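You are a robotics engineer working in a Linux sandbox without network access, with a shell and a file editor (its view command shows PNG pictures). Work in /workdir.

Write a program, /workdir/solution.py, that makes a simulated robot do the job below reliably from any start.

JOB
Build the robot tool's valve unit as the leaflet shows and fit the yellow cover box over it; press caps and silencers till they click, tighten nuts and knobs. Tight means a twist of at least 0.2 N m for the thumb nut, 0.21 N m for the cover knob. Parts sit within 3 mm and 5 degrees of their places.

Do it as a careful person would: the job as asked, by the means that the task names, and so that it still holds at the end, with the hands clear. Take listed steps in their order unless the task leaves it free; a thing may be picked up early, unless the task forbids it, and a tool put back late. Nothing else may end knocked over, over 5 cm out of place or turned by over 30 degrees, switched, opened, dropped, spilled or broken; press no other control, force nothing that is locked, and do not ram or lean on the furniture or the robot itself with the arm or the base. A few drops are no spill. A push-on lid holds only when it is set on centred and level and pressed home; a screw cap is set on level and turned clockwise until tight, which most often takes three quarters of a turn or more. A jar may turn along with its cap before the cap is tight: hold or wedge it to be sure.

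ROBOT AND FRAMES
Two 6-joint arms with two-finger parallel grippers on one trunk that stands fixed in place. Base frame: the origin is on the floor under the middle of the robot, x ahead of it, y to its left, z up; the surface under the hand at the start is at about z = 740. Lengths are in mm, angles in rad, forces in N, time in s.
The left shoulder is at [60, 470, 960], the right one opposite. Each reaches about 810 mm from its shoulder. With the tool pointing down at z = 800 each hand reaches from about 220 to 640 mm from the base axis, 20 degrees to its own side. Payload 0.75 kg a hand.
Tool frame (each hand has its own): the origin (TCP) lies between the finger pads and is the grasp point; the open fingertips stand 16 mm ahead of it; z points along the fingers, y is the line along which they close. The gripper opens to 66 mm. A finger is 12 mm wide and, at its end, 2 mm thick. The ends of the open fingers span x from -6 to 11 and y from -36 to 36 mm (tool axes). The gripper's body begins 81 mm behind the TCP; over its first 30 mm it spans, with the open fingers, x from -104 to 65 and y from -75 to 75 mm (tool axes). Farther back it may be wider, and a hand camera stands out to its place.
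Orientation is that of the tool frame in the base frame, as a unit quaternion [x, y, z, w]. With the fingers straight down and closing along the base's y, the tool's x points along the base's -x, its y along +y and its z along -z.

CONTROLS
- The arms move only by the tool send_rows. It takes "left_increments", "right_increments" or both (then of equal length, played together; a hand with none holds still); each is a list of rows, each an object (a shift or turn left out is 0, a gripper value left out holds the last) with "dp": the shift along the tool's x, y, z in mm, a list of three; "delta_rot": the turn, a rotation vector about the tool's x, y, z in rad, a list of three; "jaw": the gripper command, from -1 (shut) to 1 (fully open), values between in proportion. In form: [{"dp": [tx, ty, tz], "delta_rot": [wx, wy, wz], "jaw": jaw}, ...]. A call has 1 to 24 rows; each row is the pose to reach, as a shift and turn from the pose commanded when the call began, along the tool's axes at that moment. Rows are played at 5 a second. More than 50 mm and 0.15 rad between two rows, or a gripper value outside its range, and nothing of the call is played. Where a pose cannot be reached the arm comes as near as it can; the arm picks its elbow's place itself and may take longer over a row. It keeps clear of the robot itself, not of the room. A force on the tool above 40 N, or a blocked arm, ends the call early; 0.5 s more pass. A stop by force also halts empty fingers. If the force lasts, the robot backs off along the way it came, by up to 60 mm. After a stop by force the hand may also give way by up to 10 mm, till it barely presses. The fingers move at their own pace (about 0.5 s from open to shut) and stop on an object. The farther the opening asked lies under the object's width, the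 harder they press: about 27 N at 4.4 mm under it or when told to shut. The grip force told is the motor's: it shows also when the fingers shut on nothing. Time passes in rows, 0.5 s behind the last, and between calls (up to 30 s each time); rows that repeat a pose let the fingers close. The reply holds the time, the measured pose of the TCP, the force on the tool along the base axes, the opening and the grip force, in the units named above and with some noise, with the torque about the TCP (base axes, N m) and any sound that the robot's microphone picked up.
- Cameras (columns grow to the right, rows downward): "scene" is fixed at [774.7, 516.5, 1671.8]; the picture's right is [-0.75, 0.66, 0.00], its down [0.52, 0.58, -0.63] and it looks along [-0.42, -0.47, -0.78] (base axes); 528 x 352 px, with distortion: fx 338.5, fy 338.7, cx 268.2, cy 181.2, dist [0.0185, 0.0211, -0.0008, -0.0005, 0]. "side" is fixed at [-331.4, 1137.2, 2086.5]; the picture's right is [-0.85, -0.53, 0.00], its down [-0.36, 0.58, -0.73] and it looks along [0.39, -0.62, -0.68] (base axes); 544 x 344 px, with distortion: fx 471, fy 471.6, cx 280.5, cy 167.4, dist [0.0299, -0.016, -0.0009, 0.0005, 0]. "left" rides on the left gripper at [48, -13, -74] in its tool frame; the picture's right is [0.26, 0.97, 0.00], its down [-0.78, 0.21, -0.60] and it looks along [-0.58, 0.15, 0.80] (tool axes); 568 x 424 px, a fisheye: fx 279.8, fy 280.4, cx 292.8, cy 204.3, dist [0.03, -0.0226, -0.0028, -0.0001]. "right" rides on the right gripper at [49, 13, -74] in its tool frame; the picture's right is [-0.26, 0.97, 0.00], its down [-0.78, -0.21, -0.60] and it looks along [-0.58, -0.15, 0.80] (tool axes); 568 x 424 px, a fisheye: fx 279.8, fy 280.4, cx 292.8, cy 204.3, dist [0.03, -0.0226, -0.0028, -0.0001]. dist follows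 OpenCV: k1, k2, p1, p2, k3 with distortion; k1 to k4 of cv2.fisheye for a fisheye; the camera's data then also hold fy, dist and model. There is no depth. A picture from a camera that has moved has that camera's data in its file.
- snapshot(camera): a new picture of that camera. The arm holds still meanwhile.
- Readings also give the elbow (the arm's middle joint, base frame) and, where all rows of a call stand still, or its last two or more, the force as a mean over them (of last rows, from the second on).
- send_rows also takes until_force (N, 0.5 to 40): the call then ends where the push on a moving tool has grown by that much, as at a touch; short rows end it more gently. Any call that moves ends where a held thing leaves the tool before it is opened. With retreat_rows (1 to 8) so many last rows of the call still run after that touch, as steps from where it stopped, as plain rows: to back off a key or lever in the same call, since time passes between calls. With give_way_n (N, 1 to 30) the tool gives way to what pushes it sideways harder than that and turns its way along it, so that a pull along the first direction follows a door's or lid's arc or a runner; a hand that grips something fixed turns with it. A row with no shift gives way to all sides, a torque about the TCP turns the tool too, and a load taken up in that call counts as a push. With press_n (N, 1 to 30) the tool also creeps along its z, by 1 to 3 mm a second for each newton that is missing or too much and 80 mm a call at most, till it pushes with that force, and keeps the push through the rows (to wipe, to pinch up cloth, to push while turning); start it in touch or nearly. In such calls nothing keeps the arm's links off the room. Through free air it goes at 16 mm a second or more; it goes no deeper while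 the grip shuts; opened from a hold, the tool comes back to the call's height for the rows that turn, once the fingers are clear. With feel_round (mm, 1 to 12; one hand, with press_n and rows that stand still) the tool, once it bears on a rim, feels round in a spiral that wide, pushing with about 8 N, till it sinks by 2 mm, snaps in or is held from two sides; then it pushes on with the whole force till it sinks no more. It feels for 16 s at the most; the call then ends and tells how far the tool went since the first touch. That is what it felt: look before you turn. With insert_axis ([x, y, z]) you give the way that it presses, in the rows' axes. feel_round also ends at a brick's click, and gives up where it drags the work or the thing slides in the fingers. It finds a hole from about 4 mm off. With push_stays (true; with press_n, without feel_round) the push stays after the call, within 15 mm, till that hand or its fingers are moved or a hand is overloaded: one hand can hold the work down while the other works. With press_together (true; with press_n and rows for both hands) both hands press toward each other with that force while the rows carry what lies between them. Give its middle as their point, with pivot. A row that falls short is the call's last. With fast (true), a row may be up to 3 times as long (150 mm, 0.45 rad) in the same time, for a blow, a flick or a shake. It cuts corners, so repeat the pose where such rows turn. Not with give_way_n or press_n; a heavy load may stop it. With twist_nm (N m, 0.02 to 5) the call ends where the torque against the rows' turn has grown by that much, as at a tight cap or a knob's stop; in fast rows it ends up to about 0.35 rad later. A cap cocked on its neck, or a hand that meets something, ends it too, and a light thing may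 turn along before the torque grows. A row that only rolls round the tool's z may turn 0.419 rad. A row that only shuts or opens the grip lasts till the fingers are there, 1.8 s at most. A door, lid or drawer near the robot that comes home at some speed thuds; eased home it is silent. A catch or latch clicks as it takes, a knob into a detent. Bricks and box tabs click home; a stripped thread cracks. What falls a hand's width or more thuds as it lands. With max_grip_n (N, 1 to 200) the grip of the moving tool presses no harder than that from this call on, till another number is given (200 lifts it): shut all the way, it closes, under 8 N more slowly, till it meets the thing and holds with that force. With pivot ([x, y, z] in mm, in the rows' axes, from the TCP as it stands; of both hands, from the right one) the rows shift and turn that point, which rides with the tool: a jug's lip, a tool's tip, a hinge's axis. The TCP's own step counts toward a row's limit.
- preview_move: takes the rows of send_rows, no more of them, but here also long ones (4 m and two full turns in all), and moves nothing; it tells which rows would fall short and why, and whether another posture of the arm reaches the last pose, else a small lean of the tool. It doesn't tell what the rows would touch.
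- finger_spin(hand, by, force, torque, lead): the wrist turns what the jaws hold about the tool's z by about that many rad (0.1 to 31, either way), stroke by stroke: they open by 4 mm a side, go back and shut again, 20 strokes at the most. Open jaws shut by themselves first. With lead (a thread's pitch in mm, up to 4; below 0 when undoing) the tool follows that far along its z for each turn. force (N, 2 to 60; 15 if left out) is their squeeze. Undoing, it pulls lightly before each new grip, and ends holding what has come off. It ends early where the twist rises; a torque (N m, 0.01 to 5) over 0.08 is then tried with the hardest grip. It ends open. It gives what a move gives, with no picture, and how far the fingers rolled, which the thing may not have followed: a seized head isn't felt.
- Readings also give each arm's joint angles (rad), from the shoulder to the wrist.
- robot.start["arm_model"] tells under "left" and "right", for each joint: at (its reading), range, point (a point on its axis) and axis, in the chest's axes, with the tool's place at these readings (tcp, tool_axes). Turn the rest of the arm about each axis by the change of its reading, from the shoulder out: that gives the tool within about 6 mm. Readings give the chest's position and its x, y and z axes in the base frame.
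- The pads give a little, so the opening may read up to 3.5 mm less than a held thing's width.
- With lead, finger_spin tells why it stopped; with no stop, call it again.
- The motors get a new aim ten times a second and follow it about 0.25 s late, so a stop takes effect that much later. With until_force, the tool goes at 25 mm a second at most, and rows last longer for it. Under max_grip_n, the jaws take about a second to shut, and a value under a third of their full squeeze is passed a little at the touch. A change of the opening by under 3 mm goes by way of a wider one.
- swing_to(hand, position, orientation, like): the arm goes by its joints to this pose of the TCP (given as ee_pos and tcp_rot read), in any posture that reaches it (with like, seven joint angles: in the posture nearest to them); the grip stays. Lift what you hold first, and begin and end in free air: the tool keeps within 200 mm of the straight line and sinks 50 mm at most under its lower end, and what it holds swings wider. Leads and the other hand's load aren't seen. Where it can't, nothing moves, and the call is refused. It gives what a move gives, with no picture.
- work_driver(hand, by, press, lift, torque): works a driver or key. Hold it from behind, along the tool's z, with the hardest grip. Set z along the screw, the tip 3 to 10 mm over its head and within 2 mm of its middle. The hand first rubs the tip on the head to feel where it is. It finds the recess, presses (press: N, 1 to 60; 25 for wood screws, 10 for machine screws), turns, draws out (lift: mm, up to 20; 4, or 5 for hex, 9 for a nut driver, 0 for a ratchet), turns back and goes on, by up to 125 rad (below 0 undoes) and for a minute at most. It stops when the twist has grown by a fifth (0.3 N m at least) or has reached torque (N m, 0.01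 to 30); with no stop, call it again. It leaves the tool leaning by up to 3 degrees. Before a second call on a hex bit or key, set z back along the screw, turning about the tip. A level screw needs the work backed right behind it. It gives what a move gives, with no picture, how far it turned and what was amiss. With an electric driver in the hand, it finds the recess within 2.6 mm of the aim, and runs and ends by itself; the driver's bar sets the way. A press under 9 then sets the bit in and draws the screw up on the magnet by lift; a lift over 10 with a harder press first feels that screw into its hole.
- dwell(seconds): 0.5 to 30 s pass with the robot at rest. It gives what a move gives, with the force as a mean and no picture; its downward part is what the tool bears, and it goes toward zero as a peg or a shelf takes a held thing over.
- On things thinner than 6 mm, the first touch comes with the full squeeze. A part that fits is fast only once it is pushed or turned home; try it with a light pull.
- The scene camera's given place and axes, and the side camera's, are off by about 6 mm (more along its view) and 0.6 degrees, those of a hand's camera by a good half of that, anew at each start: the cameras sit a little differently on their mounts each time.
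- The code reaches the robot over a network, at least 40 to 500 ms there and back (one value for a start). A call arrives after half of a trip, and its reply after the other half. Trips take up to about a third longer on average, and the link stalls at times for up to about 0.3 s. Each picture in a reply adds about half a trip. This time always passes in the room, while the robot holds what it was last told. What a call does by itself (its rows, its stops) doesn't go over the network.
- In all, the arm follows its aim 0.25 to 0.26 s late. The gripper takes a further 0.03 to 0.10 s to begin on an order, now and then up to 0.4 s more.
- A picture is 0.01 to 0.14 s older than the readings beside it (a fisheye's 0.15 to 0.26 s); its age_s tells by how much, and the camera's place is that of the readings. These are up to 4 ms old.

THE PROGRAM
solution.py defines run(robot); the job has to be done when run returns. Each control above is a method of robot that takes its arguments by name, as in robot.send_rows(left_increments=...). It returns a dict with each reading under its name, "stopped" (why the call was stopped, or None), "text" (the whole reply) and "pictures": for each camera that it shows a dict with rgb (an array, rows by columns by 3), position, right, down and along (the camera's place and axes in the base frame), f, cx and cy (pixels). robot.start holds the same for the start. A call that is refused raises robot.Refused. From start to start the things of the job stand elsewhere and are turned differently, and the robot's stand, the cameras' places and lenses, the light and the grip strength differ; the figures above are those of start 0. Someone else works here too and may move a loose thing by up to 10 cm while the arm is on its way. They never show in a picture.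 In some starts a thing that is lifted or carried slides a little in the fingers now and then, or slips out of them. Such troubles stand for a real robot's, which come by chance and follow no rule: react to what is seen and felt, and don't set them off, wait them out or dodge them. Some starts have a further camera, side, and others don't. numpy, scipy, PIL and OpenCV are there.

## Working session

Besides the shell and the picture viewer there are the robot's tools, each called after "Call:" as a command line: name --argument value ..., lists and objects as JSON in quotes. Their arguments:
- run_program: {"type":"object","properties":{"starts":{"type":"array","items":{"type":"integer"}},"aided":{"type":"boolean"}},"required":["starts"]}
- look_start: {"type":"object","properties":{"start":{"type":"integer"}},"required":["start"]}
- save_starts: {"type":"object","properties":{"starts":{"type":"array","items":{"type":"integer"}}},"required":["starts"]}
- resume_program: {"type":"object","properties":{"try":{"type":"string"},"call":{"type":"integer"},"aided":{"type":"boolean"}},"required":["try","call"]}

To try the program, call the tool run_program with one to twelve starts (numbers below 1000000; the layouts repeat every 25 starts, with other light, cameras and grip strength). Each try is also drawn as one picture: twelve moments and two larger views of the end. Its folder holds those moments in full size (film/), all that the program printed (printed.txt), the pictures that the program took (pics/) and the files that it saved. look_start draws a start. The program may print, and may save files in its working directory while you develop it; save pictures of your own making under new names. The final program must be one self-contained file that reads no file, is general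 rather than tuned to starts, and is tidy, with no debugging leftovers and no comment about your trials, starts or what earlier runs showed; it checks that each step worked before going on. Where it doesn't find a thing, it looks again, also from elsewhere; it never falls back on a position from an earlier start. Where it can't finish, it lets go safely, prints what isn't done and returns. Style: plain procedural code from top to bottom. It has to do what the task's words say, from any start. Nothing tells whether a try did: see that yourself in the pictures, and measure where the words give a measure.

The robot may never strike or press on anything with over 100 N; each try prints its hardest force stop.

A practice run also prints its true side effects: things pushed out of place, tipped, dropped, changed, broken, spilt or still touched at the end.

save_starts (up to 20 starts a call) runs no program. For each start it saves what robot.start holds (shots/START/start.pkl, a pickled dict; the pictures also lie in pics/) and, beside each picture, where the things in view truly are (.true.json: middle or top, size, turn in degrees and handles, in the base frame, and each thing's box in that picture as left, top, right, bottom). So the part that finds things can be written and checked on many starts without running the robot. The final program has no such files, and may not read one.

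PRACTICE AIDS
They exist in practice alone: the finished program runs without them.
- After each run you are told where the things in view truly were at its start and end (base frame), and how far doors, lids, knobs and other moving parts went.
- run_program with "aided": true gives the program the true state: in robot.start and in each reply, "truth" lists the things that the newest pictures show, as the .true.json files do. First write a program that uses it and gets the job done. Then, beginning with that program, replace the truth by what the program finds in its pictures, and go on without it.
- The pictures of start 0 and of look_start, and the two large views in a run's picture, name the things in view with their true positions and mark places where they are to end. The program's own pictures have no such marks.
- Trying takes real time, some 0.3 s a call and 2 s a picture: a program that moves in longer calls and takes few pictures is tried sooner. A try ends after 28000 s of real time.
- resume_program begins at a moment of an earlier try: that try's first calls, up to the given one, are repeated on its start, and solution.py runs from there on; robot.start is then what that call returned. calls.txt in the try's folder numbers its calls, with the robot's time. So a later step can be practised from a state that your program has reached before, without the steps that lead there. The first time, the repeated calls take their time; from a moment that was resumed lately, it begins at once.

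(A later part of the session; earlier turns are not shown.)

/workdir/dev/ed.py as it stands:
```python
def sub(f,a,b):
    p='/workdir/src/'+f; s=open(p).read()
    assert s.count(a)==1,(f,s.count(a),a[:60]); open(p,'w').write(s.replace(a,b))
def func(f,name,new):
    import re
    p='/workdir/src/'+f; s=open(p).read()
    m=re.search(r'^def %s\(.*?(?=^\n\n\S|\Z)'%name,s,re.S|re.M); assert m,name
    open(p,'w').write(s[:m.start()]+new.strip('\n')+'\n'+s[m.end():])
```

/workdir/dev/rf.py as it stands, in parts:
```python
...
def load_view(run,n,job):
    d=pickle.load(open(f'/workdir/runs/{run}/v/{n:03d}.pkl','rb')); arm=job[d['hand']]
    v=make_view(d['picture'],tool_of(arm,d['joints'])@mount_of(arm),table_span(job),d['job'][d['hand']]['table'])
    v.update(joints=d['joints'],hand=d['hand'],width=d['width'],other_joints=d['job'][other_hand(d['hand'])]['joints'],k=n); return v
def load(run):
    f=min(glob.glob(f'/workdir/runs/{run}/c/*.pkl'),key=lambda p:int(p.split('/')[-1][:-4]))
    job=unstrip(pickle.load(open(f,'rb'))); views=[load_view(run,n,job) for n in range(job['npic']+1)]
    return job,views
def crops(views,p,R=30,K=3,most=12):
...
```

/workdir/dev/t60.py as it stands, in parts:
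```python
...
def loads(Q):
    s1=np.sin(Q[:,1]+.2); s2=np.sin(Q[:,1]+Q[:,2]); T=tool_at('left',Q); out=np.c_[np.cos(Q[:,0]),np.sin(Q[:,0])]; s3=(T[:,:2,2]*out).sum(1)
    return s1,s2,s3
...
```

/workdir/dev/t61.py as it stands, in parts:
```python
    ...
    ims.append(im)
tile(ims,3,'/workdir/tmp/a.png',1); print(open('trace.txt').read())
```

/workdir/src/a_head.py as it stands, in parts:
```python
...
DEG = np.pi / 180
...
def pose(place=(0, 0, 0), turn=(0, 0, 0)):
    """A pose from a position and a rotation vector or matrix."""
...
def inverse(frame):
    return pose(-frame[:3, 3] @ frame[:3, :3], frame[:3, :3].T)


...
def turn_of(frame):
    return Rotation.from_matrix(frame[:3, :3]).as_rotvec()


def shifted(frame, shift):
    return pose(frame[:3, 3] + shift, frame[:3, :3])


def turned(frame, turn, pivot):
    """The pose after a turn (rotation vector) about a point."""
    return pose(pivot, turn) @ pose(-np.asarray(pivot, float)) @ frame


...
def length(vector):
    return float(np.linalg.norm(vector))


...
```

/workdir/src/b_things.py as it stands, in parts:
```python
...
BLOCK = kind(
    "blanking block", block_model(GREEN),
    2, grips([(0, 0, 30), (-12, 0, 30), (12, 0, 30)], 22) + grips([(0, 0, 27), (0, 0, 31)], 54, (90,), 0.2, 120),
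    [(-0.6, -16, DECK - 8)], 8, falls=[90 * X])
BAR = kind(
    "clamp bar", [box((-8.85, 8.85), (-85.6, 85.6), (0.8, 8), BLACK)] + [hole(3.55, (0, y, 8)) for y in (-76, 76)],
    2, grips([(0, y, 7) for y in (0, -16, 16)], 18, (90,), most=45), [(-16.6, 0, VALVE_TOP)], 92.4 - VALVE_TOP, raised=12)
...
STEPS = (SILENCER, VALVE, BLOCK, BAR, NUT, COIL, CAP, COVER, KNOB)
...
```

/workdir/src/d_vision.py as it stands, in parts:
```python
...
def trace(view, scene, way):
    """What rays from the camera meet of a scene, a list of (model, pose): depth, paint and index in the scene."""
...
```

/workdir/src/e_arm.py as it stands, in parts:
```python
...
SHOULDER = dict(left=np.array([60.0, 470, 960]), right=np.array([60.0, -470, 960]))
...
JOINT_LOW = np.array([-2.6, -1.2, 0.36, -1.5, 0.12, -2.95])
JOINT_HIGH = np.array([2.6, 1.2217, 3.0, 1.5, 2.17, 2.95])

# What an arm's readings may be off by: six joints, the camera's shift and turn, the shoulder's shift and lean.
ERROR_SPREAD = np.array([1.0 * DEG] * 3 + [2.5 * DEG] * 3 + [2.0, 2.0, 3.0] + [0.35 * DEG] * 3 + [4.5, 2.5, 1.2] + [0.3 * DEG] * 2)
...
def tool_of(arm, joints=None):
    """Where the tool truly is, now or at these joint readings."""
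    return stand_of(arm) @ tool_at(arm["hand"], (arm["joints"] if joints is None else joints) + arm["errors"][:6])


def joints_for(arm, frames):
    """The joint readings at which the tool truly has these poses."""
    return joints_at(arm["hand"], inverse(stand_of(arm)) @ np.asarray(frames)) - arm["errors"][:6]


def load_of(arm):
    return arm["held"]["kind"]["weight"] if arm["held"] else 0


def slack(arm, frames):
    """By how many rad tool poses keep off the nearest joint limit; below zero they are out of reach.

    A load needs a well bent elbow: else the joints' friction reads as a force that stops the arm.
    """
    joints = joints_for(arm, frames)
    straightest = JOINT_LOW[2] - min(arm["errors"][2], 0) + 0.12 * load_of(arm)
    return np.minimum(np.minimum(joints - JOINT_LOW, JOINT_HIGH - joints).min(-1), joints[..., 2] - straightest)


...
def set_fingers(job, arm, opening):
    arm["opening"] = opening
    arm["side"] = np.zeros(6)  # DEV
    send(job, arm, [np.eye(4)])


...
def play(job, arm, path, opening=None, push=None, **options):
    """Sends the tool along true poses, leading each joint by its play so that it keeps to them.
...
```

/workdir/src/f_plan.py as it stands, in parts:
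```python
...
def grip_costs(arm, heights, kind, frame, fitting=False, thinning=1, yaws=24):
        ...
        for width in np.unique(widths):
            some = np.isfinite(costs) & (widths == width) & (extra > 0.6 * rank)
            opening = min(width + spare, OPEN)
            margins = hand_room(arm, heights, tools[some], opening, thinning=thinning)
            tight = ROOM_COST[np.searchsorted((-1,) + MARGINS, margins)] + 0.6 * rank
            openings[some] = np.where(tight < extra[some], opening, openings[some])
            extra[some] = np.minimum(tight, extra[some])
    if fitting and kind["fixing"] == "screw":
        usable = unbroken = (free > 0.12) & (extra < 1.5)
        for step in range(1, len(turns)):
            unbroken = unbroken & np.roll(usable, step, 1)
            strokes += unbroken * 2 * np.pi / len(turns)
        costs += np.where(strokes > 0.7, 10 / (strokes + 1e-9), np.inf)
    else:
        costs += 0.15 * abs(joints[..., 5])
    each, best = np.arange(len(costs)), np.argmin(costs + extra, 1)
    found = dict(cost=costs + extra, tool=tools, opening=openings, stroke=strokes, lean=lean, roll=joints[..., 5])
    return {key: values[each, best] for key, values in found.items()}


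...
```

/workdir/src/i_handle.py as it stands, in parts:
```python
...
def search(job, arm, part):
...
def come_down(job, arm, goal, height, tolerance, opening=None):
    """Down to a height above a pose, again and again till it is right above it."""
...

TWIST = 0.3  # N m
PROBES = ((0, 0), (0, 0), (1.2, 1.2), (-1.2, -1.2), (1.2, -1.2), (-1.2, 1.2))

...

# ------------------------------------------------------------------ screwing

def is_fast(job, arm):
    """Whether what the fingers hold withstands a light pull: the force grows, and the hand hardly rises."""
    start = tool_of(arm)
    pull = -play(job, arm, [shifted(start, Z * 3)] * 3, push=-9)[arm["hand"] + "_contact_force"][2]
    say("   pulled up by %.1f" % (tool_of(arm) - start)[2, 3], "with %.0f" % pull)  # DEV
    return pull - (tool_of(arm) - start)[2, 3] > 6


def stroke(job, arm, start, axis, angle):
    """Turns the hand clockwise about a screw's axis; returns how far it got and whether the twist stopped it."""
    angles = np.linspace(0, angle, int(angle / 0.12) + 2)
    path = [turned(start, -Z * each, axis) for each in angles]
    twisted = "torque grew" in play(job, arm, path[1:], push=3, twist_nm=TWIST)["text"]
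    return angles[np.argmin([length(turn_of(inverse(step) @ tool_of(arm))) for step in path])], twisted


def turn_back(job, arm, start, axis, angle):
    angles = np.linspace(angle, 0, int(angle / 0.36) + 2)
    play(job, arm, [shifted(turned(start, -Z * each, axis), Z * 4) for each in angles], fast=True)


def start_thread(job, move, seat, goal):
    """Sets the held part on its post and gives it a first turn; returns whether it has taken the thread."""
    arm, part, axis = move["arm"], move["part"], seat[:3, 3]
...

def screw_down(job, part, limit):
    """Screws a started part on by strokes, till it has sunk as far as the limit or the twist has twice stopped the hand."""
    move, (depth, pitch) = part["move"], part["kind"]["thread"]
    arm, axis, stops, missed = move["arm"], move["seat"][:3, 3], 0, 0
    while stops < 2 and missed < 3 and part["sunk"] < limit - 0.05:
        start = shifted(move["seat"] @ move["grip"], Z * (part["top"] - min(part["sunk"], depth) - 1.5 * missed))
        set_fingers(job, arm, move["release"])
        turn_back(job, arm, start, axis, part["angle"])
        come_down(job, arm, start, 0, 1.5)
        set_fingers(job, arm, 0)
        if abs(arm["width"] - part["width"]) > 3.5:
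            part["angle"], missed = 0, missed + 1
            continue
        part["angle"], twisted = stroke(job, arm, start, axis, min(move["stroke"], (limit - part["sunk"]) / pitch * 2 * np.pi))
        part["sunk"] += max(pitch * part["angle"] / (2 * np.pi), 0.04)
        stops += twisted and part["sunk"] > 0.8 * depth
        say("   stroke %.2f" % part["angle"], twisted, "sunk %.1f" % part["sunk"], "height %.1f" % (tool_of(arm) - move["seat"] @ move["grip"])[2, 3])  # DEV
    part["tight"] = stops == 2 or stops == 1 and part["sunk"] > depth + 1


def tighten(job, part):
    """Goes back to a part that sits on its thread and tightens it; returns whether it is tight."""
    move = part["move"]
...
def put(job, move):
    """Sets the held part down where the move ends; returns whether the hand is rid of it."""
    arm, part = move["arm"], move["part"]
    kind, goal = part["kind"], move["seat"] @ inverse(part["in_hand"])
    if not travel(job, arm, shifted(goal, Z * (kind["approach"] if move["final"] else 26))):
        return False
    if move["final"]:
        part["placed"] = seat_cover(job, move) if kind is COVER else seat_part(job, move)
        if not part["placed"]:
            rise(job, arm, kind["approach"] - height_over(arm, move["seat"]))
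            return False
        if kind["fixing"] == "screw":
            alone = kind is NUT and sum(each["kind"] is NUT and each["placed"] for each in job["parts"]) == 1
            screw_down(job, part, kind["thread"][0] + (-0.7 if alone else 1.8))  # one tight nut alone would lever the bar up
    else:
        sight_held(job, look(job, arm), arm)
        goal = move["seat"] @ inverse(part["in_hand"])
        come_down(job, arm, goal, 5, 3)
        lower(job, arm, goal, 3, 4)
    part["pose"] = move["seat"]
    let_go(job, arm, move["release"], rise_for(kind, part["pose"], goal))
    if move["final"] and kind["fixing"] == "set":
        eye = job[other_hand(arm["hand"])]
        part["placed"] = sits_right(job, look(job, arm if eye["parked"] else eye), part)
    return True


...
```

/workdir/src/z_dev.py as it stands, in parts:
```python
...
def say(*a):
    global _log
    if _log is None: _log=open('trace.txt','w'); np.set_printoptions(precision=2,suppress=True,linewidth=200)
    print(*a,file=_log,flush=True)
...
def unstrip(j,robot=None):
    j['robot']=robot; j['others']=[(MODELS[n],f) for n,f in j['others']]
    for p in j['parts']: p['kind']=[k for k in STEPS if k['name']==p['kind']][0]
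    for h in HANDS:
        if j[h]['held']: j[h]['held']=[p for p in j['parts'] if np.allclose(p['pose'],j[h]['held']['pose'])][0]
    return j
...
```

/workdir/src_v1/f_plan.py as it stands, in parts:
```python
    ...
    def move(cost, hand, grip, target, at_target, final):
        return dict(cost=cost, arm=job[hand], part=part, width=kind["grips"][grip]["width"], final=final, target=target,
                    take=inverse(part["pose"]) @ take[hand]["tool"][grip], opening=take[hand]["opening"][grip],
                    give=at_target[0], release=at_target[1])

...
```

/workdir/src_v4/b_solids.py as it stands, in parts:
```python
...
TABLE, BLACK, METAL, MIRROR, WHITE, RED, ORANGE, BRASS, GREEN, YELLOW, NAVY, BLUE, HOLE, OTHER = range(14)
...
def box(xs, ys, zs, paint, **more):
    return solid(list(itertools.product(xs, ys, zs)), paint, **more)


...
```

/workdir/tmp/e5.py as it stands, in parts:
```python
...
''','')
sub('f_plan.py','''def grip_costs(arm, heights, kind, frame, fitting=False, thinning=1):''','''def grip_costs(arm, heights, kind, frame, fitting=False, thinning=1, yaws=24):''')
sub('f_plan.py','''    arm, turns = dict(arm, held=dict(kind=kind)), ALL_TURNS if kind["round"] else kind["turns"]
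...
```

```bash
cd /workdir && cat dev/drop_test.py dev/ed.py dev/build.py dev/build_with.sh; cat dev/t75.py | head -40
```

```text
# ---- drop test (aided): drops every part on its way and records how it lands
import random
_send=send
def run(robot):
    job=explore(robot); rnd=random.Random(int(job['fixture'][0,3]*100)); os.makedirs('d',exist_ok=True)
    snap=robot.snapshot; last={}
    class R:
        def __getattr__(s,k): return getattr(robot,k)
        def snapshot(s,**k):
            r=snap(**k); last['truth']=r.get('truth'); return r
        def send_rows(s,**k):
            if last.get('drop') is not None:
                rows=[v for n,v in k.items() if n.endswith('increments')][0]
                i=min(int(last['drop']*len(rows)),len(rows)-3)
                for row in rows[i:]: row['jaw']=1.0
                del rows[i+3:]; last['drop']=None; last['done']=True
            return robot.send_rows(**k)
    job['robot']=R()
    order=[p for p in job['parts'] if p['kind'] is not COVER]; rnd.shuffle(order)
    for n,part in enumerate(order):
        kind=part['kind']; seat=rnd.choice(kind['seats'])
        move=plan_move(job,part,seat)
        if not np.isfinite(move['cost']): continue
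        trace_move(move); arm=move['arm']
        try:
            if not pick(job,move): continue
            goal=shifted(move['seat']@inverse(part['in_hand']),Z*(kind['approach'] if move['final'] else 26))
            path=route(arm,heights_for(job,arm),goal)
            if path is None: path=[tool_of(arm)]*4
            last['drop']=rnd.uniform(0,0.75); play(job,arm,(path+path[-1:]*3)[:24])
        except Slipped: pass
        arm['command']=arm['joints']+joint_give(arm,arm['joints'],0); arm['unsure']=5.0
        at=(tool_of(arm)@part['in_hand'])[:3,3]; arm['held']=None; arm['opening']=OPEN
        job['parts']=[p for p in job['parts'] if p is not part]
        job['robot'].snapshot(camera='scene'); pics=[]; seen=list(last['truth'] or [])
        target=np.r_[at[:2],TABLE_Z]; t=None
        for yaw,dist,tilt in ((0,330,0),(-0.6,330,0),(0.6,330,0),(0,150,5),(0.9,150,15)):
            if dist<200 and t is None: break
            if travel(job,arm,within_reach(arm,aimed_at(arm,target,dist,bearing(arm,target)+yaw,tilt*DEG)),OPEN):
                pics.append(look(job,arm)['n']); seen=list(last['truth'] or [])+seen
            new=[x for x in seen if TRUE_NAMES.get(x['name']) is kind and all(length(carry(p['pose'],kind['middle'])-x['centre'])>9 for p in job['parts'] if p['kind'] is kind) and all(length(np.subtract(c,x['centre']))>9 for c in last.get('old',[]))]
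            if new and yaw>0: t=new[0]; target=np.array(t['centre'])
        say('DROP',kind['name'],'at',at.round(),'->',t and (t['centre'],t['tilt'],t['yaw'],t['foot_top_z']),'rel',t and (np.array(t['centre'])-job['fixture'][:3,3]).round(),pics)
        pickle.dump(dict(kind=kind['name'],at=at,truth=t,pics=pics,job=strip(job,('sights','log')),hand=arm['hand']),open('d/%02d.pkl'%n,'wb'))
        if t:
            last.setdefault('old',[]).append(t['centre']); r=max(t['size'])/2
            MODELS['X%d'%n]=[box((-r,r),(-r,r),(-30,t['foot_top_z'][1]-t['centre'][2]),OTHER)] if kind is not BAR else [box((-20,20),(-20,20),(-30,10),OTHER)]
            job['others'].append((MODELS['X%d'%n],pose(t['centre'])))
def sub(f,a,b):
    p='/workdir/src/'+f; s=open(p).read()
    assert s.count(a)==1,(f,s.count(a),a[:60]); open(p,'w').write(s.replace(a,b))
def func(f,name,new):
    import re
    p='/workdir/src/'+f; s=open(p).read()
    m=re.search(r'^def %s\(.*?(?=^\n\n\S|\Z)'%name,s,re.S|re.M); assert m,name
    open(p,'w').write(s[:m.start()]+new.strip('\n')+'\n'+s[m.end():])
import sys,glob,re
final='final' in sys.argv
out=''
for f in sorted(glob.glob('/workdir/src/[a-z]_*.py')):
    if final and 'z_dev' in f: continue
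    s=open(f).read()
    if final: s=''.join(l for l in s.splitlines(True) if not l.rstrip().endswith('# DEV'))
    out+=('\n\n' if out else '')+s.strip('\n')+'\n'
if final: out=re.sub(r',\n\s+\)',')',out)
open('/workdir/solution.py','w').write(out); compile(out,'solution.py','exec'); print(len(out.splitlines()),'lines')
#!/bin/bash
cd /workdir; python dev/build.py; cat $1 >> solution.py
import sys; sys.path.insert(0,'/workdir/dev')
from dry import *
np.set_printoptions(precision=2,suppress=True,linewidth=170)
job=load(13)
for k in STEPS[:int(sys.argv[1])]:
    for p,seat in zip([p for p in job["parts"] if p["kind"] is k],k["seats"]): p.update(pose=job["fixture"]@seat,placed=True)
p=[p for p in job['parts'] if p['kind'] is KNOB][0]; h=height_map(scene_of(job,p)); arm=job['left']
print(arm['errors'][:6]/DEG, arm['errors'][12:15],[ (q['kind']['name'],q['pose'][:2,3].round()) for q in job['parts'] if length(q['pose'][:3,3]-p['pose'][:3,3])<150])
res=[]
for roll in range(-40,41,5):
  for g in grips([(0,0,14)],29,roll=roll*X,most=60):
    for yaw in range(0,360,5):
        T=p['pose']@spin(Z,yaw*DEG)@g['tool']; res.append((roll,round(np.degrees(np.arcsin(-(pose(turn=-roll*DEG*X)@g['tool'])[0,2]))),yaw,T))
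Ts=np.array([r[3] for r in res]); sl=slack(arm,Ts); ok=np.nonzero(sl>0)[0]; print(len(ok))
m=hand_room(arm,h,Ts[ok],38)
print(np.unique(m,return_counts=True))
P=hand_points(38); out=[]
for i in ok:
    W=carry(Ts[i],P); c=np.round(W[:,:2]-MAP_LOW).astype(int); d=W[:,2]-740-h[0][c[:,0],c[:,1]]/4
    out.append((d.min(),i,P[d.argmin()],W[d.argmin()]))
for d,i,q,w in sorted(out,key=lambda o:-o[0])[:14]: print('%.1f'%d,res[i][:3],'slack %.2f'%sl[i],joints_for(arm,Ts[i]),q,w)
```

```bash
cd /workdir && cat > dev/t81.py <<'E'
import glob,re,numpy as np
rows=[]
for f in sorted(glob.glob('/workdir/runs/021_*/trace.txt')+glob.glob('/workdir/runs/018_*/trace.txt')):
    L=open(f).read().split('\n'); kind=None
    for i,l in enumerate(L):
        if l.startswith('== plan'): kind=l.split()[2]
        if l.startswith('   stroke') and 'stroke' in L[i-1] and 'set_fingers' in L[i-2]:
            def P(s):
                o=np.array(re.search(r'off \[(.*?)\]',s)[1].split(),float); return o,float(re.search(r' w (\S+)',s)[1]),float(re.search(r'Tz (\S+)',s)[1]),'stopped' in s
            a,b=P(L[i-2]),P(L[i-1]); t=l.split()
            if not b[3]: rows.append((f[-18:-10],kind,float(t[1]),float(t[4]),np.linalg.norm((b[0]-a[0])[:2]),b[1]-a[1],b[2]-a[2]))
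for k in('thumb','knob'):
    R=[r for r in rows if r[1]==k and r[3]<(5.6 if k=='thumb' else 7.4)]
    for lo,hi in((0,1.2),(1.2,1.8),(1.8,3)):
        A=np.array([r[4:] for r in R if lo<=r[2]<hi])
        if len(A): print(k,lo,hi,len(A),'drift',np.percentile(A[:,0],(50,90,100)).round(1),'dw',np.percentile(A[:,1],(0,50,100)).round(1),'dT',np.percentile(A[:,2],(0,50,90,100)).round(2))
for r in rows:
    if r[3]>(5.6 if r[1]=='thumb' else 7.4): print(r[:4],np.round(r[4:],2))
E
python dev/t81.py
```

```text
thumb 0 1.2 10 drift [0.8 3.  7.6] dw [-0.1  0.   0.4] dT [-0.01  0.04  0.21  0.28]
thumb 1.2 1.8 21 drift [1.2 1.7 1.9] dw [-0.2  0.   0.2] dT [-0.04  0.08  0.25  0.35]
thumb 1.8 3 46 drift [1.8 3.5 5.5] dw [-1.8 -0.2  0. ] dT [-0.06  0.07  0.2   0.42]
knob 1.2 1.8 49 drift [1.1 2.6 3.6] dw [-0.6 -0.1  0.1] dT [-0.13  0.11  0.27  0.31]
knob 1.8 3 32 drift [3.  4.4 6.1] dw [-0.6  0.   0.2] dT [-0.13  0.04  0.2   0.24]
('start105', 'knob', 2.09, 7.5) [ 2.4  -0.1  -0.06]
('start119', 'thumb', 1.83, 5.8) [ 4.26 -1.2   0.04]
('start119', 'thumb', 1.83, 6.1) [ 3.19 -1.5   0.14]
('start119', 'thumb', 1.83, 6.4) [ 6.89 -0.4   0.2 ]
('start119', 'thumb', 1.83, 6.7) [ 7.53 -3.    0.14]
('start119', 'thumb', 1.83, 7.5) [ 8.5  -4.1  -0.03]
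('start119', 'thumb', 0.35, 8.5) [ 0.76  0.   -0.11]
('start119', 'thumb', 1.83, 9.5) [ 8.91 -3.7   0.12]
('start119', 'thumb', 1.83, 10.0) [ 8.15 -3.4  -0.13]
('start119', 'thumb', 1.83, 10.9) [ 8.64 -3.7   0.07]
('start124', 'knob', 1.31, 7.6) [0.63 0.   0.  ]
('start303', 'thumb', 1.99, 7.9) [10.23 -8.3  -0.14]
('start303', 'thumb', 1.15, 9.4) [ 7.41 -3.6   0.04]
('start304', 'thumb', 2.88, 6.0) [ 1.   -0.1   0.24]
('start308', 'thumb', 2.09, 5.7) [0.2  0.   0.14]
('start308', 'thumb', 2.09, 6.1) [ 0.63 -1.1   0.37]
('start308', 'knob', 2.09, 7.5) [ 2.05  0.   -0.04]
('start313', 'thumb', 1.57, 5.7) [1.12 0.   0.25]
('start313', 'thumb', 1.57, 6.0) [0.86 0.   0.16]
('start323', 'knob', 1.57, 7.5) [3.2  0.   0.16]
```

```bash
cd /workdir && cat > tmp/e1.py <<'E'
exec(open('/workdir/dev/ed.py').read())
# --- the shoulder's limit under a load
sub('e_arm.py','''    A load needs a well bent elbow: else the joints' friction reads as a force that stops the arm.
    """
    joints = joints_for(arm, frames)
    straightest = JOINT_LOW[2] - min(arm["errors"][2], 0) + 0.12 * load_of(arm)
    return np.minimum(np.minimum(joints - JOINT_LOW, JOINT_HIGH - joints).min(-1), joints[..., 2] - straightest)
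''','''    A load needs a well bent elbow, else the joints' friction reads as a force that stops the arm,
    and it must stay near enough to the shoulder to be lifted.
    """
    joints = joints_for(arm, frames)
    straightest = JOINT_LOW[2] - min(arm["errors"][2], 0) + 0.12 * load_of(arm)
    free = np.minimum(np.minimum(joints - JOINT_LOW, JOINT_HIGH - joints).min(-1), joints[..., 2] - straightest)
    lever = np.linalg.norm(np.asarray(frames)[..., :2, 3] - SHOULDER[arm["hand"]][:2], axis=-1)
    return np.minimum(free, (LONGEST_LEVER - lever) / 500) if load_of(arm) else free
''')
sub('e_arm.py','''JOINT_HIGH = np.array([2.6, 1.2217, 3.0, 1.5, 2.17, 2.95])
''','''JOINT_HIGH = np.array([2.6, 1.2217, 3.0, 1.5, 2.17, 2.95])
LONGEST_LEVER = 646.0
''')
# --- strokes
sub('f_plan.py','usable = unbroken = (free > 0.12) & (extra < 1.5)','usable = unbroken = (free > 0.12) & (joints[..., 2] > 0.8) & (extra < 1.5)')
sub('f_plan.py','np.where(strokes > 0.7, 10 / (strokes + 1e-9), np.inf)','np.where(strokes > 0.5, 10 / (strokes + 1e-9), np.inf)')
sub('i_handle.py','TWIST = 0.3  # N m\n','')
sub('i_handle.py','''# ------------------------------------------------------------------ screwing

''','''# ------------------------------------------------------------------ screwing

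TWIST = 0.27  # N m
LAST_STROKES = 1.2  # rad; longer ones would roll the fingers off a tight nut


''')
func('i_handle.py','is_fast','''
def is_fast(job, arm):
    """Whether what the fingers hold withstands a light pull: the force grows, and the hand hardly rises."""
    start = tool_of(arm)
    reply = play(job, arm, [shifted(start, Z * 3)] * 3, push=-9)
    pull = -reply[arm["hand"] + "_contact_force"][2]
    say("   pulled up by %.1f" % (tool_of(arm) - start)[2, 3], "with %.0f" % pull)  # DEV
    return bool(reply["stopped"]) or pull - (tool_of(arm) - start)[2, 3] > 6
''')
func('i_handle.py','stroke','''
def stroke(job, arm, start, axis, angle):
    """Turns the hand clockwise about a screw's axis; returns how far it got and whether the screw withstood it.

    It does where the twist stops the hand, or where the fingers, at their hardest grip, roll along it.
    """
    angles = np.linspace(0, angle, int(angle / 0.12) + 2)
    path = [turned(start, -Z * each, axis) for each in angles]
    off, width = tool_of(arm) - start, arm["width"]
    twisted = "torque grew" in play(job, arm, path[1:], push=3, twist_nm=TWIST)["text"]
    reached = np.argmin([length(turn_of(inverse(step) @ tool_of(arm))) for step in path])
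    rolled = length((tool_of(arm) - path[reached] - off)[:2, 3])
    say("   rolled %.1f" % rolled, "narrower %.1f" % (width - arm["width"]), twisted)  # DEV
    return angles[reached], twisted or rolled > 3.3 * max(angle, 1) or arm["width"] < width - 2.5
''')
func('i_handle.py','screw_down','''
def screw_down(job, part, limit):
    """Screws a started part on by strokes, till it has sunk as far as the limit or has twice withstood the hand."""
    move, (depth, pitch) = part["move"], part["kind"]["thread"]
    arm, axis, stops, missed = move["arm"], move["seat"][:3, 3], 0, 0
    while stops < 2 and missed < 3 and part["sunk"] < limit - 0.05:
        start = shifted(move["seat"] @ move["grip"], Z * (part["top"] - min(part["sunk"], depth) - 1.5 * missed))
        set_fingers(job, arm, move["release"])
        turn_back(job, arm, start, axis, part["angle"])
        come_down(job, arm, start, 0, 1.5)
        set_fingers(job, arm, 0)
        if abs(arm["width"] - part["width"]) > 3.5:
            part["angle"], missed = 0, missed + 1
            continue
        loose = (min(limit, depth - 0.45) - part["sunk"]) / pitch * 2 * np.pi
        part["angle"], withstood = stroke(job, arm, start, axis, min(move["stroke"], max(loose, LAST_STROKES)))
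        early = part["sunk"] < depth - 0.7
        part["sunk"] += max(pitch * part["angle"] / (2 * np.pi), 0.5 if withstood and early else 0.04)
        stops += withstood and not early
        say("   stroke %.2f" % part["angle"], withstood, "sunk %.1f" % part["sunk"], "height %.1f" % (tool_of(arm) - move["seat"] @ move["grip"])[2, 3])  # DEV
    part["tight"] = stops == 2 or stops == 1 and part["sunk"] > depth + 1
''')
sub('i_handle.py','(-0.7 if alone else 1.8)','(-0.8 if alone else 1.8)')
E
python tmp/e1.py && grep -h DROP runs/020_*/trace.txt | sed 's/  */ /g; s/DROP //' | cut -c1-170 | sort
```

```text
blanking block at [ 433. -180. 836.] -> ([559.0, -202.0, 751.0], 90, 42.0, [740.0, 762.0]) rel [177. -50. 11.] [45, 46, 47, 48, 49]
blanking block at [374. 304. 908.] -> ([413.0, 280.0, 758.0], 180, -140.0, [740.0, 776.0]) rel [-21. 329. 18.] [95, 96, 97, 98, 99]
blanking block at [415. 249. 878.] -> ([414.0, 249.0, 758.0], 0, -12.0, [740.0, 776.0]) rel [ 31. 198. 18.] [23, 24, 25, 26, 27]
blanking block at [429. 248. 907.] -> ([416.0, 278.0, 758.0], 0, -157.0, [740.0, 776.0]) rel [-19. 277. 18.] [86, 87, 88, 89, 90]
cap at [ 345. -201. 848.] -> ([251.0, -225.0, 746.0], 180, 58.0, [740.0, 752.0]) rel [-131. -73. 6.] [87, 88, 89, 90, 91]
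cap at [292. -7. 795.] -> ([245.0, -16.0, 746.0], 0, -177.0, [740.0, 752.0]) rel [-190. -17. 6.] [98, 99, 100, 101, 102]
cap at [322. -66. 811.] -> ([297.0, -81.0, 746.0], 0, -59.0, [740.0, 752.0]) rel [-137. -32. 6.] [53, 54, 55, 56, 57]
cap at [344. 390. 830.] -> ([344.0, 392.0, 746.0], 0, -108.0, [740.0, 752.0]) rel [-38. 544. 6.] [33, 34, 35, 36, 37]
cap at [372. 268. 911.] -> ([331.0, 343.0, 746.0], 0, 139.0, [740.0, 752.0]) rel [-52. 292. 6.] [55, 56, 57, 58, 59]
cap at [420. 415. 895.] -> ([402.0, 430.0, 746.0], 0, 6.0, [740.0, 752.0]) rel [-33. 429. 6.] [58, 59, 60, 61, 62]
cap at [443. -35. 867.] -> ([628.0, 18.0, 749.0], 86, 98.0, [737.0, 760.0]) rel [194. 67. 9.] [101, 102, 103, 104, 105]
cap at [467. 82. 898.] -> ([426.0, 199.0, 746.0], 180, -58.0, [740.0, 752.0]) rel [ -9. 198. 6.] [104, 105, 106, 107, 108]
cap at [497. -82. 863.] -> ([572.0, -79.0, 746.0], 0, -3.0, [740.0, 752.0]) rel [138. -30. 6.] [79, 80, 81, 82, 83]
cap at [571. 203. 891.] -> ([572.0, 200.0, 746.0], 0, -73.0, [740.0, 752.0]) rel [189. 149. 6.] [49, 50, 51, 52, 53]
cap at [587. 254. 885.] -> ([597.0, 258.0, 746.0], 0, -80.0, [740.0, 752.0]) rel [215. 410. 6.] [75, 76, 77, 78, 79]
clamp bar at [289. 144. 839.] -> ([265.0, 153.0, 746.0], 179, -53.0, [740.0, 752.0]) rel [-169. 202. 6.] [29, 30, 31, 32, 33]
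clamp bar at [359. 90. 859.] -> ([336.0, 176.0, 767.0], 15, -90.0, [740.0, 793.0]) rel [-47. 125. 27.] [71, 72, 73, 74, 75]
clamp bar at [365. -32. 858.] -> ([365.0, 77.0, 744.0], 0, -59.0, [740.0, 748.0]) rel [-17. 229. 4.] [63, 64, 65, 66, 67]
clamp bar at [416. 31. 861.] -> ([342.0, 94.0, 756.0], 180, -136.0, [752.0, 760.0]) rel [-93. 93. 16.] [52, 53, 54, 55, 56]
coil at [263. 117. 823.] -> ([263.0, 117.0, 752.0], 0, -89.0, [740.0, 764.0]) rel [-172. 116. 12.] [23, 24, 25, 26, 27]
coil at [394. 65. 884.] -> ([170.0, 91.0, 752.0], 90, -147.0, [735.0, 769.0]) rel [-213. 40. 12.] [35, 36, 37]
coil at [398. -22. 843.] -> ([304.0, -23.0, 752.0], 0, -163.0, [740.0, 764.0]) rel [-130. 26. 12.] [47, 48, 49, 50, 51]
coil at [418. 16. 867.] -> ([602.0, 30.0, 752.0], 90, 68.0, [735.0, 769.0]) rel [219. -21. 12.] [43, 44, 45, 46, 47]
coil at [472. 193. 912.] -> ([459.0, 273.0, 752.0], 0, -132.0, [740.0, 764.0]) rel [ 24. 272. 12.] [80, 81, 82, 83, 84]
coil at [522. 109. 791.] -> ([603.0, 189.0, 752.0], 0, -162.0, [740.0, 764.0]) rel [221. 341. 12.] [93, 94, 95, 96, 97]
coil at [522. 148. 885.] -> ([595.0, 207.0, 752.0], 0, 168.0, [740.0, 764.0]) rel [212. 156. 12.] [29, 30, 31, 32, 33]
coil at [555. 84. 911.] -> ([578.0, 144.0, 752.0], 0, -66.0, [740.0, 764.0]) rel [196. 296. 12.] [69, 70, 71, 72, 73]
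coil at [575. 80. 910.] -> ([535.0, 122.0, 752.0], 90, -124.0, [735.0, 769.0]) rel [153. 274. 12.] [27, 28, 29, 30, 31]
coil at [583. 296. 924.] -> ([696.0, 367.0, 752.0], 0, 146.0, [740.0, 764.0]) rel [262. 416. 12.] [35, 36, 37, 38, 39]
coil at [647. 70. 857.] -> ([697.0, 143.0, 752.0], 0, 123.0, [740.0, 764.0]) rel [263. 192. 12.] [63, 64, 65, 66, 67]
knob at [ 295. -178. 801.] -> None rel None [76, 77, 78]
knob at [ 358. -331. 842.] -> ([361.0, -329.0, 749.0], 0, 11.0, [740.0, 758.0]) rel [ -21. -177. 9.] [81, 82, 83, 84, 85]
knob at [ 466. -238. 833.] -> ([466.0, -239.0, 749.0], 0, 95.0, [740.0, 758.0]) rel [ 32. -190. 9.] [41, 42, 43, 44, 45]
knob at [ 560. -163. 890.] -> None rel None [85, 86, 87]
knob at [377. 67. 892.] -> ([328.0, 38.0, 791.0], 92, 89.0, [771.0, 812.0]) rel [-55. -13. 51.] [93, 94, 95, 96, 97]
knob at [397. -28. 902.] -> None rel None [39, 40, 41]
knob at [496. -41. 901.] -> None rel None [23, 24, 25]
silencer at [ 508. -363. 843.] -> ([591.0, -57.0, 749.0], 96, -24.0, [735.0, 762.0]) rel [209. 95. 9.] [57, 58, 59, 60, 61]
silencer at [428. 292. 769.] -> None rel None [75, 76, 77]
silencer at [431. 81. 812.] -> None rel None [89, 90, 91]
silencer at [468. 50. 842.] -> ([506.0, 58.0, 759.0], 180, 74.0, [740.0, 777.0]) rel [123. 7. 19.] [77, 78, 79, 80, 81]
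silencer at [484. -34. 815.] -> ([479.0, -59.0, 797.0], 96, -32.0, [783.0, 810.0]) rel [ 44. -60. 57.] [64, 65, 66, 67, 68]
silencer at [628. 312. 848.] -> None rel None [29, 30, 31]
thumb nut at [ 205. -161. 861.] -> ([516.0, 78.0, 747.0], 0, -112.0, [740.0, 755.0]) rel [133. 27. 7.] [105, 106, 107, 108, 109]
thumb nut at [ 309. -122. 801.] -> ([265.0, -132.0, 747.0], 0, 172.0, [740.0, 755.0]) rel [-170. -133. 7.] [33, 34, 35, 36, 37]
thumb nut at [ 371. -387. 861.] -> ([372.0, -384.0, 747.0], 0, 162.0, [740.0, 755.0]) rel [ -10. -232. 7.] [113, 114, 115, 116, 117]
thumb nut at [ 406. -216. 861.] -> ([398.0, -237.0, 747.0], 0, 132.0, [740.0, 755.0]) rel [ -36. -188. 7.] [23, 24, 25, 26, 27]
thumb nut at [ 417. -303. 894.] -> ([424.0, -318.0, 747.0], 0, -29.0, [740.0, 755.0]) rel [ 42. -166. 7.] [39, 40, 41, 42, 43]
thumb nut at [ 592. -136. 854.] -> ([618.0, -176.0, 747.0], 0, 155.0, [740.0, 755.0]) rel [ 184. -127. 7.] [89, 90, 91, 92, 93]
thumb nut at [260. -59. 766.] -> ([262.0, -62.0, 747.0], 0, -109.0, [740.0, 755.0]) rel [-173. -63. 7.] [46, 47, 48, 49, 50]
valve at [ 531. -115. 819.] -> ([532.0, -112.0, 774.0], 0, -158.0, [740.0, 808.0]) rel [150. 40. 34.] [51, 52, 53, 54, 55]
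valve at [298. 38. 809.] -> ([192.0, 140.0, 751.0], 90, -118.0, [740.0, 762.0]) rel [-190. 292. 11.] [99, 100, 101]
valve at [405. 313. 812.] -> ([408.0, 353.0, 774.0], 0, 102.0, [740.0, 808.0]) rel [ 26. 505. 34.] [107, 108, 109, 110, 111]
valve at [413. 319. 934.] -> ([395.0, 558.0, 751.0], 90, 30.0, [740.0, 762.0]) rel [-40. 557. 11.] [70, 71, 72, 73, 74]
valve at [421. 208. 904.] -> ([408.0, 235.0, 774.0], 0, -101.0, [740.0, 808.0]) rel [-26. 284. 34.] [69, 70, 71, 72, 73]
valve at [434. 20. 902.] -> ([470.0, 219.0, 756.0], 77, 14.0, [738.0, 775.0]) rel [ 36. 268. 16.] [107, 108, 109, 110, 111]
valve at [518. 425. 900.] -> ([611.0, 446.0, 751.0], 90, -76.0, [740.0, 762.0]) rel [228. 395. 11.] [83, 84, 85, 86, 87]
valve at [544. 102. 833.] -> ([618.0, 119.0, 751.0], 90, -8.0, [740.0, 762.0]) rel [235. 68. 11.] [65, 66, 67, 68, 69]
valve at [585. 311. 856.] -> ([582.0, 309.0, 774.0], 0, -48.0, [740.0, 808.0]) rel [199. 258. 34.] [99, 100, 101, 102, 103]
valve at [594. 105. 839.] -> ([592.0, 106.0, 774.0], 0, 97.0, [740.0, 808.0]) rel [157. 105. 34.] [92, 93, 94, 95, 96]
valve at [620. 231. 901.] -> ([631.0, 263.0, 751.0], 90, -136.0, [740.0, 762.0]) rel [197. 312. 11.] [113, 114, 115, 116, 117]
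valve at [641. 304. 896.] -> ([599.0, 305.0, 751.0], 90, 126.0, [740.0, 762.0]) rel [164. 304. 11.] [39, 40, 41, 42, 43]
```

```bash
cd /workdir && python dev/build.py && cat > dev/dr.py <<'E'
exec(open('/workdir/dev/rf.py').read())
from cam import tile
def cases():
    for f in sorted(glob.glob('/workdir/runs/020_*/d/*.pkl')):
        d=pickle.load(open(f,'rb')); d['run']=f.split('/')[3]; d['id']=d['run'][9:]+':'+f[-6:-4]; yield d
def open_case(d):
    j=pickle.loads(pickle.dumps(d['job'])); old=[(n,f) for n,f in j['others'] if n[0]=='X']; j['others']=[o for o in j['others'] if o[0][0]!='X']
    job=unstrip(j)
    # earlier dropped things are masked out
    for e in cases():
        if e['run']==d['run'] and e['id']<d['id'] and e['truth']:
            t=e['truth']; k=[k for k in STEPS if k['name']==e['kind']][0]
            if t['tilt']<10 or t['tilt']>170 and k is BAR: 
                F=pose((*t['centre'][:2],t['foot_top_z'][0]),Z*(t['yaw']+90)*DEG); job['others'].append((k['model'],F))
            else:
                r=max(t['size'])/2; job['others'].append(([box((-r,r),(-r,r),(-30,t['foot_top_z'][1]-t['centre'][2]),OTHER)],pose(t['centre'])))
    return job,[load_view(d['run'],n,job) for n in d['pics']],[k for k in STEPS if k['name']==d['kind']][0]
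E
cat > tmp/a.py <<'E'
exec(open('/workdir/dev/dr.py').read())
ims=[]
for d in cases():
    t=d['truth']
    if t and (t['tilt']>100 and d['kind']!='valve' or d['kind'] in('cap','knob') and t['tilt']>30 or d['kind']=='clamp bar' or d['id'] in('15:02',)):
        job,views,kind=open_case(d); print(d['id'],d['kind'],t['tilt'],t['size'])
        R=120 if kind is BAR else 60 if kind is BLOCK else 40
        for im in crops(views[3:],t['centre'],R=R,K=240/2/R):
            im=cv2.resize(im,(240,240)); cv2.putText(im,'%s %d'%(d['kind'][-5:],t['tilt']),(4,230),0,.55,(255,255,0),2); ims.append(im)
while len(ims)%6: ims.append(ims[0]*0)
cv2.imwrite('/workdir/tmp/a.png',np.vstack([np.hstack(ims[i:i+6]) for i in range(0,len(ims),6)])[:,:,::-1])
E
python tmp/a.py
```

```text
1931 lines
15:01 clamp bar 179 [172.0, 18.0, 8.0]
15:02 coil 0 [26.0, 26.0, 24.0]
15:13 blanking block 180 [22.0, 54.0, 36.0]
15:14 cap 86 [18.0, 18.0, 12.0]
16:06 clamp bar 180 [172.0, 18.0, 8.0]
16:16 cap 180 [18.0, 18.0, 12.0]
2:09 clamp bar 15 [172.0, 18.0, 8.0]
2:10 silencer 180 [18.0, 18.0, 37.0]
2:13 knob 92 [30.0, 30.0, 18.0]
7:07 clamp bar 0 [172.0, 18.0, 8.0]
7:11 cap 180 [18.0, 18.0, 12.0]
```

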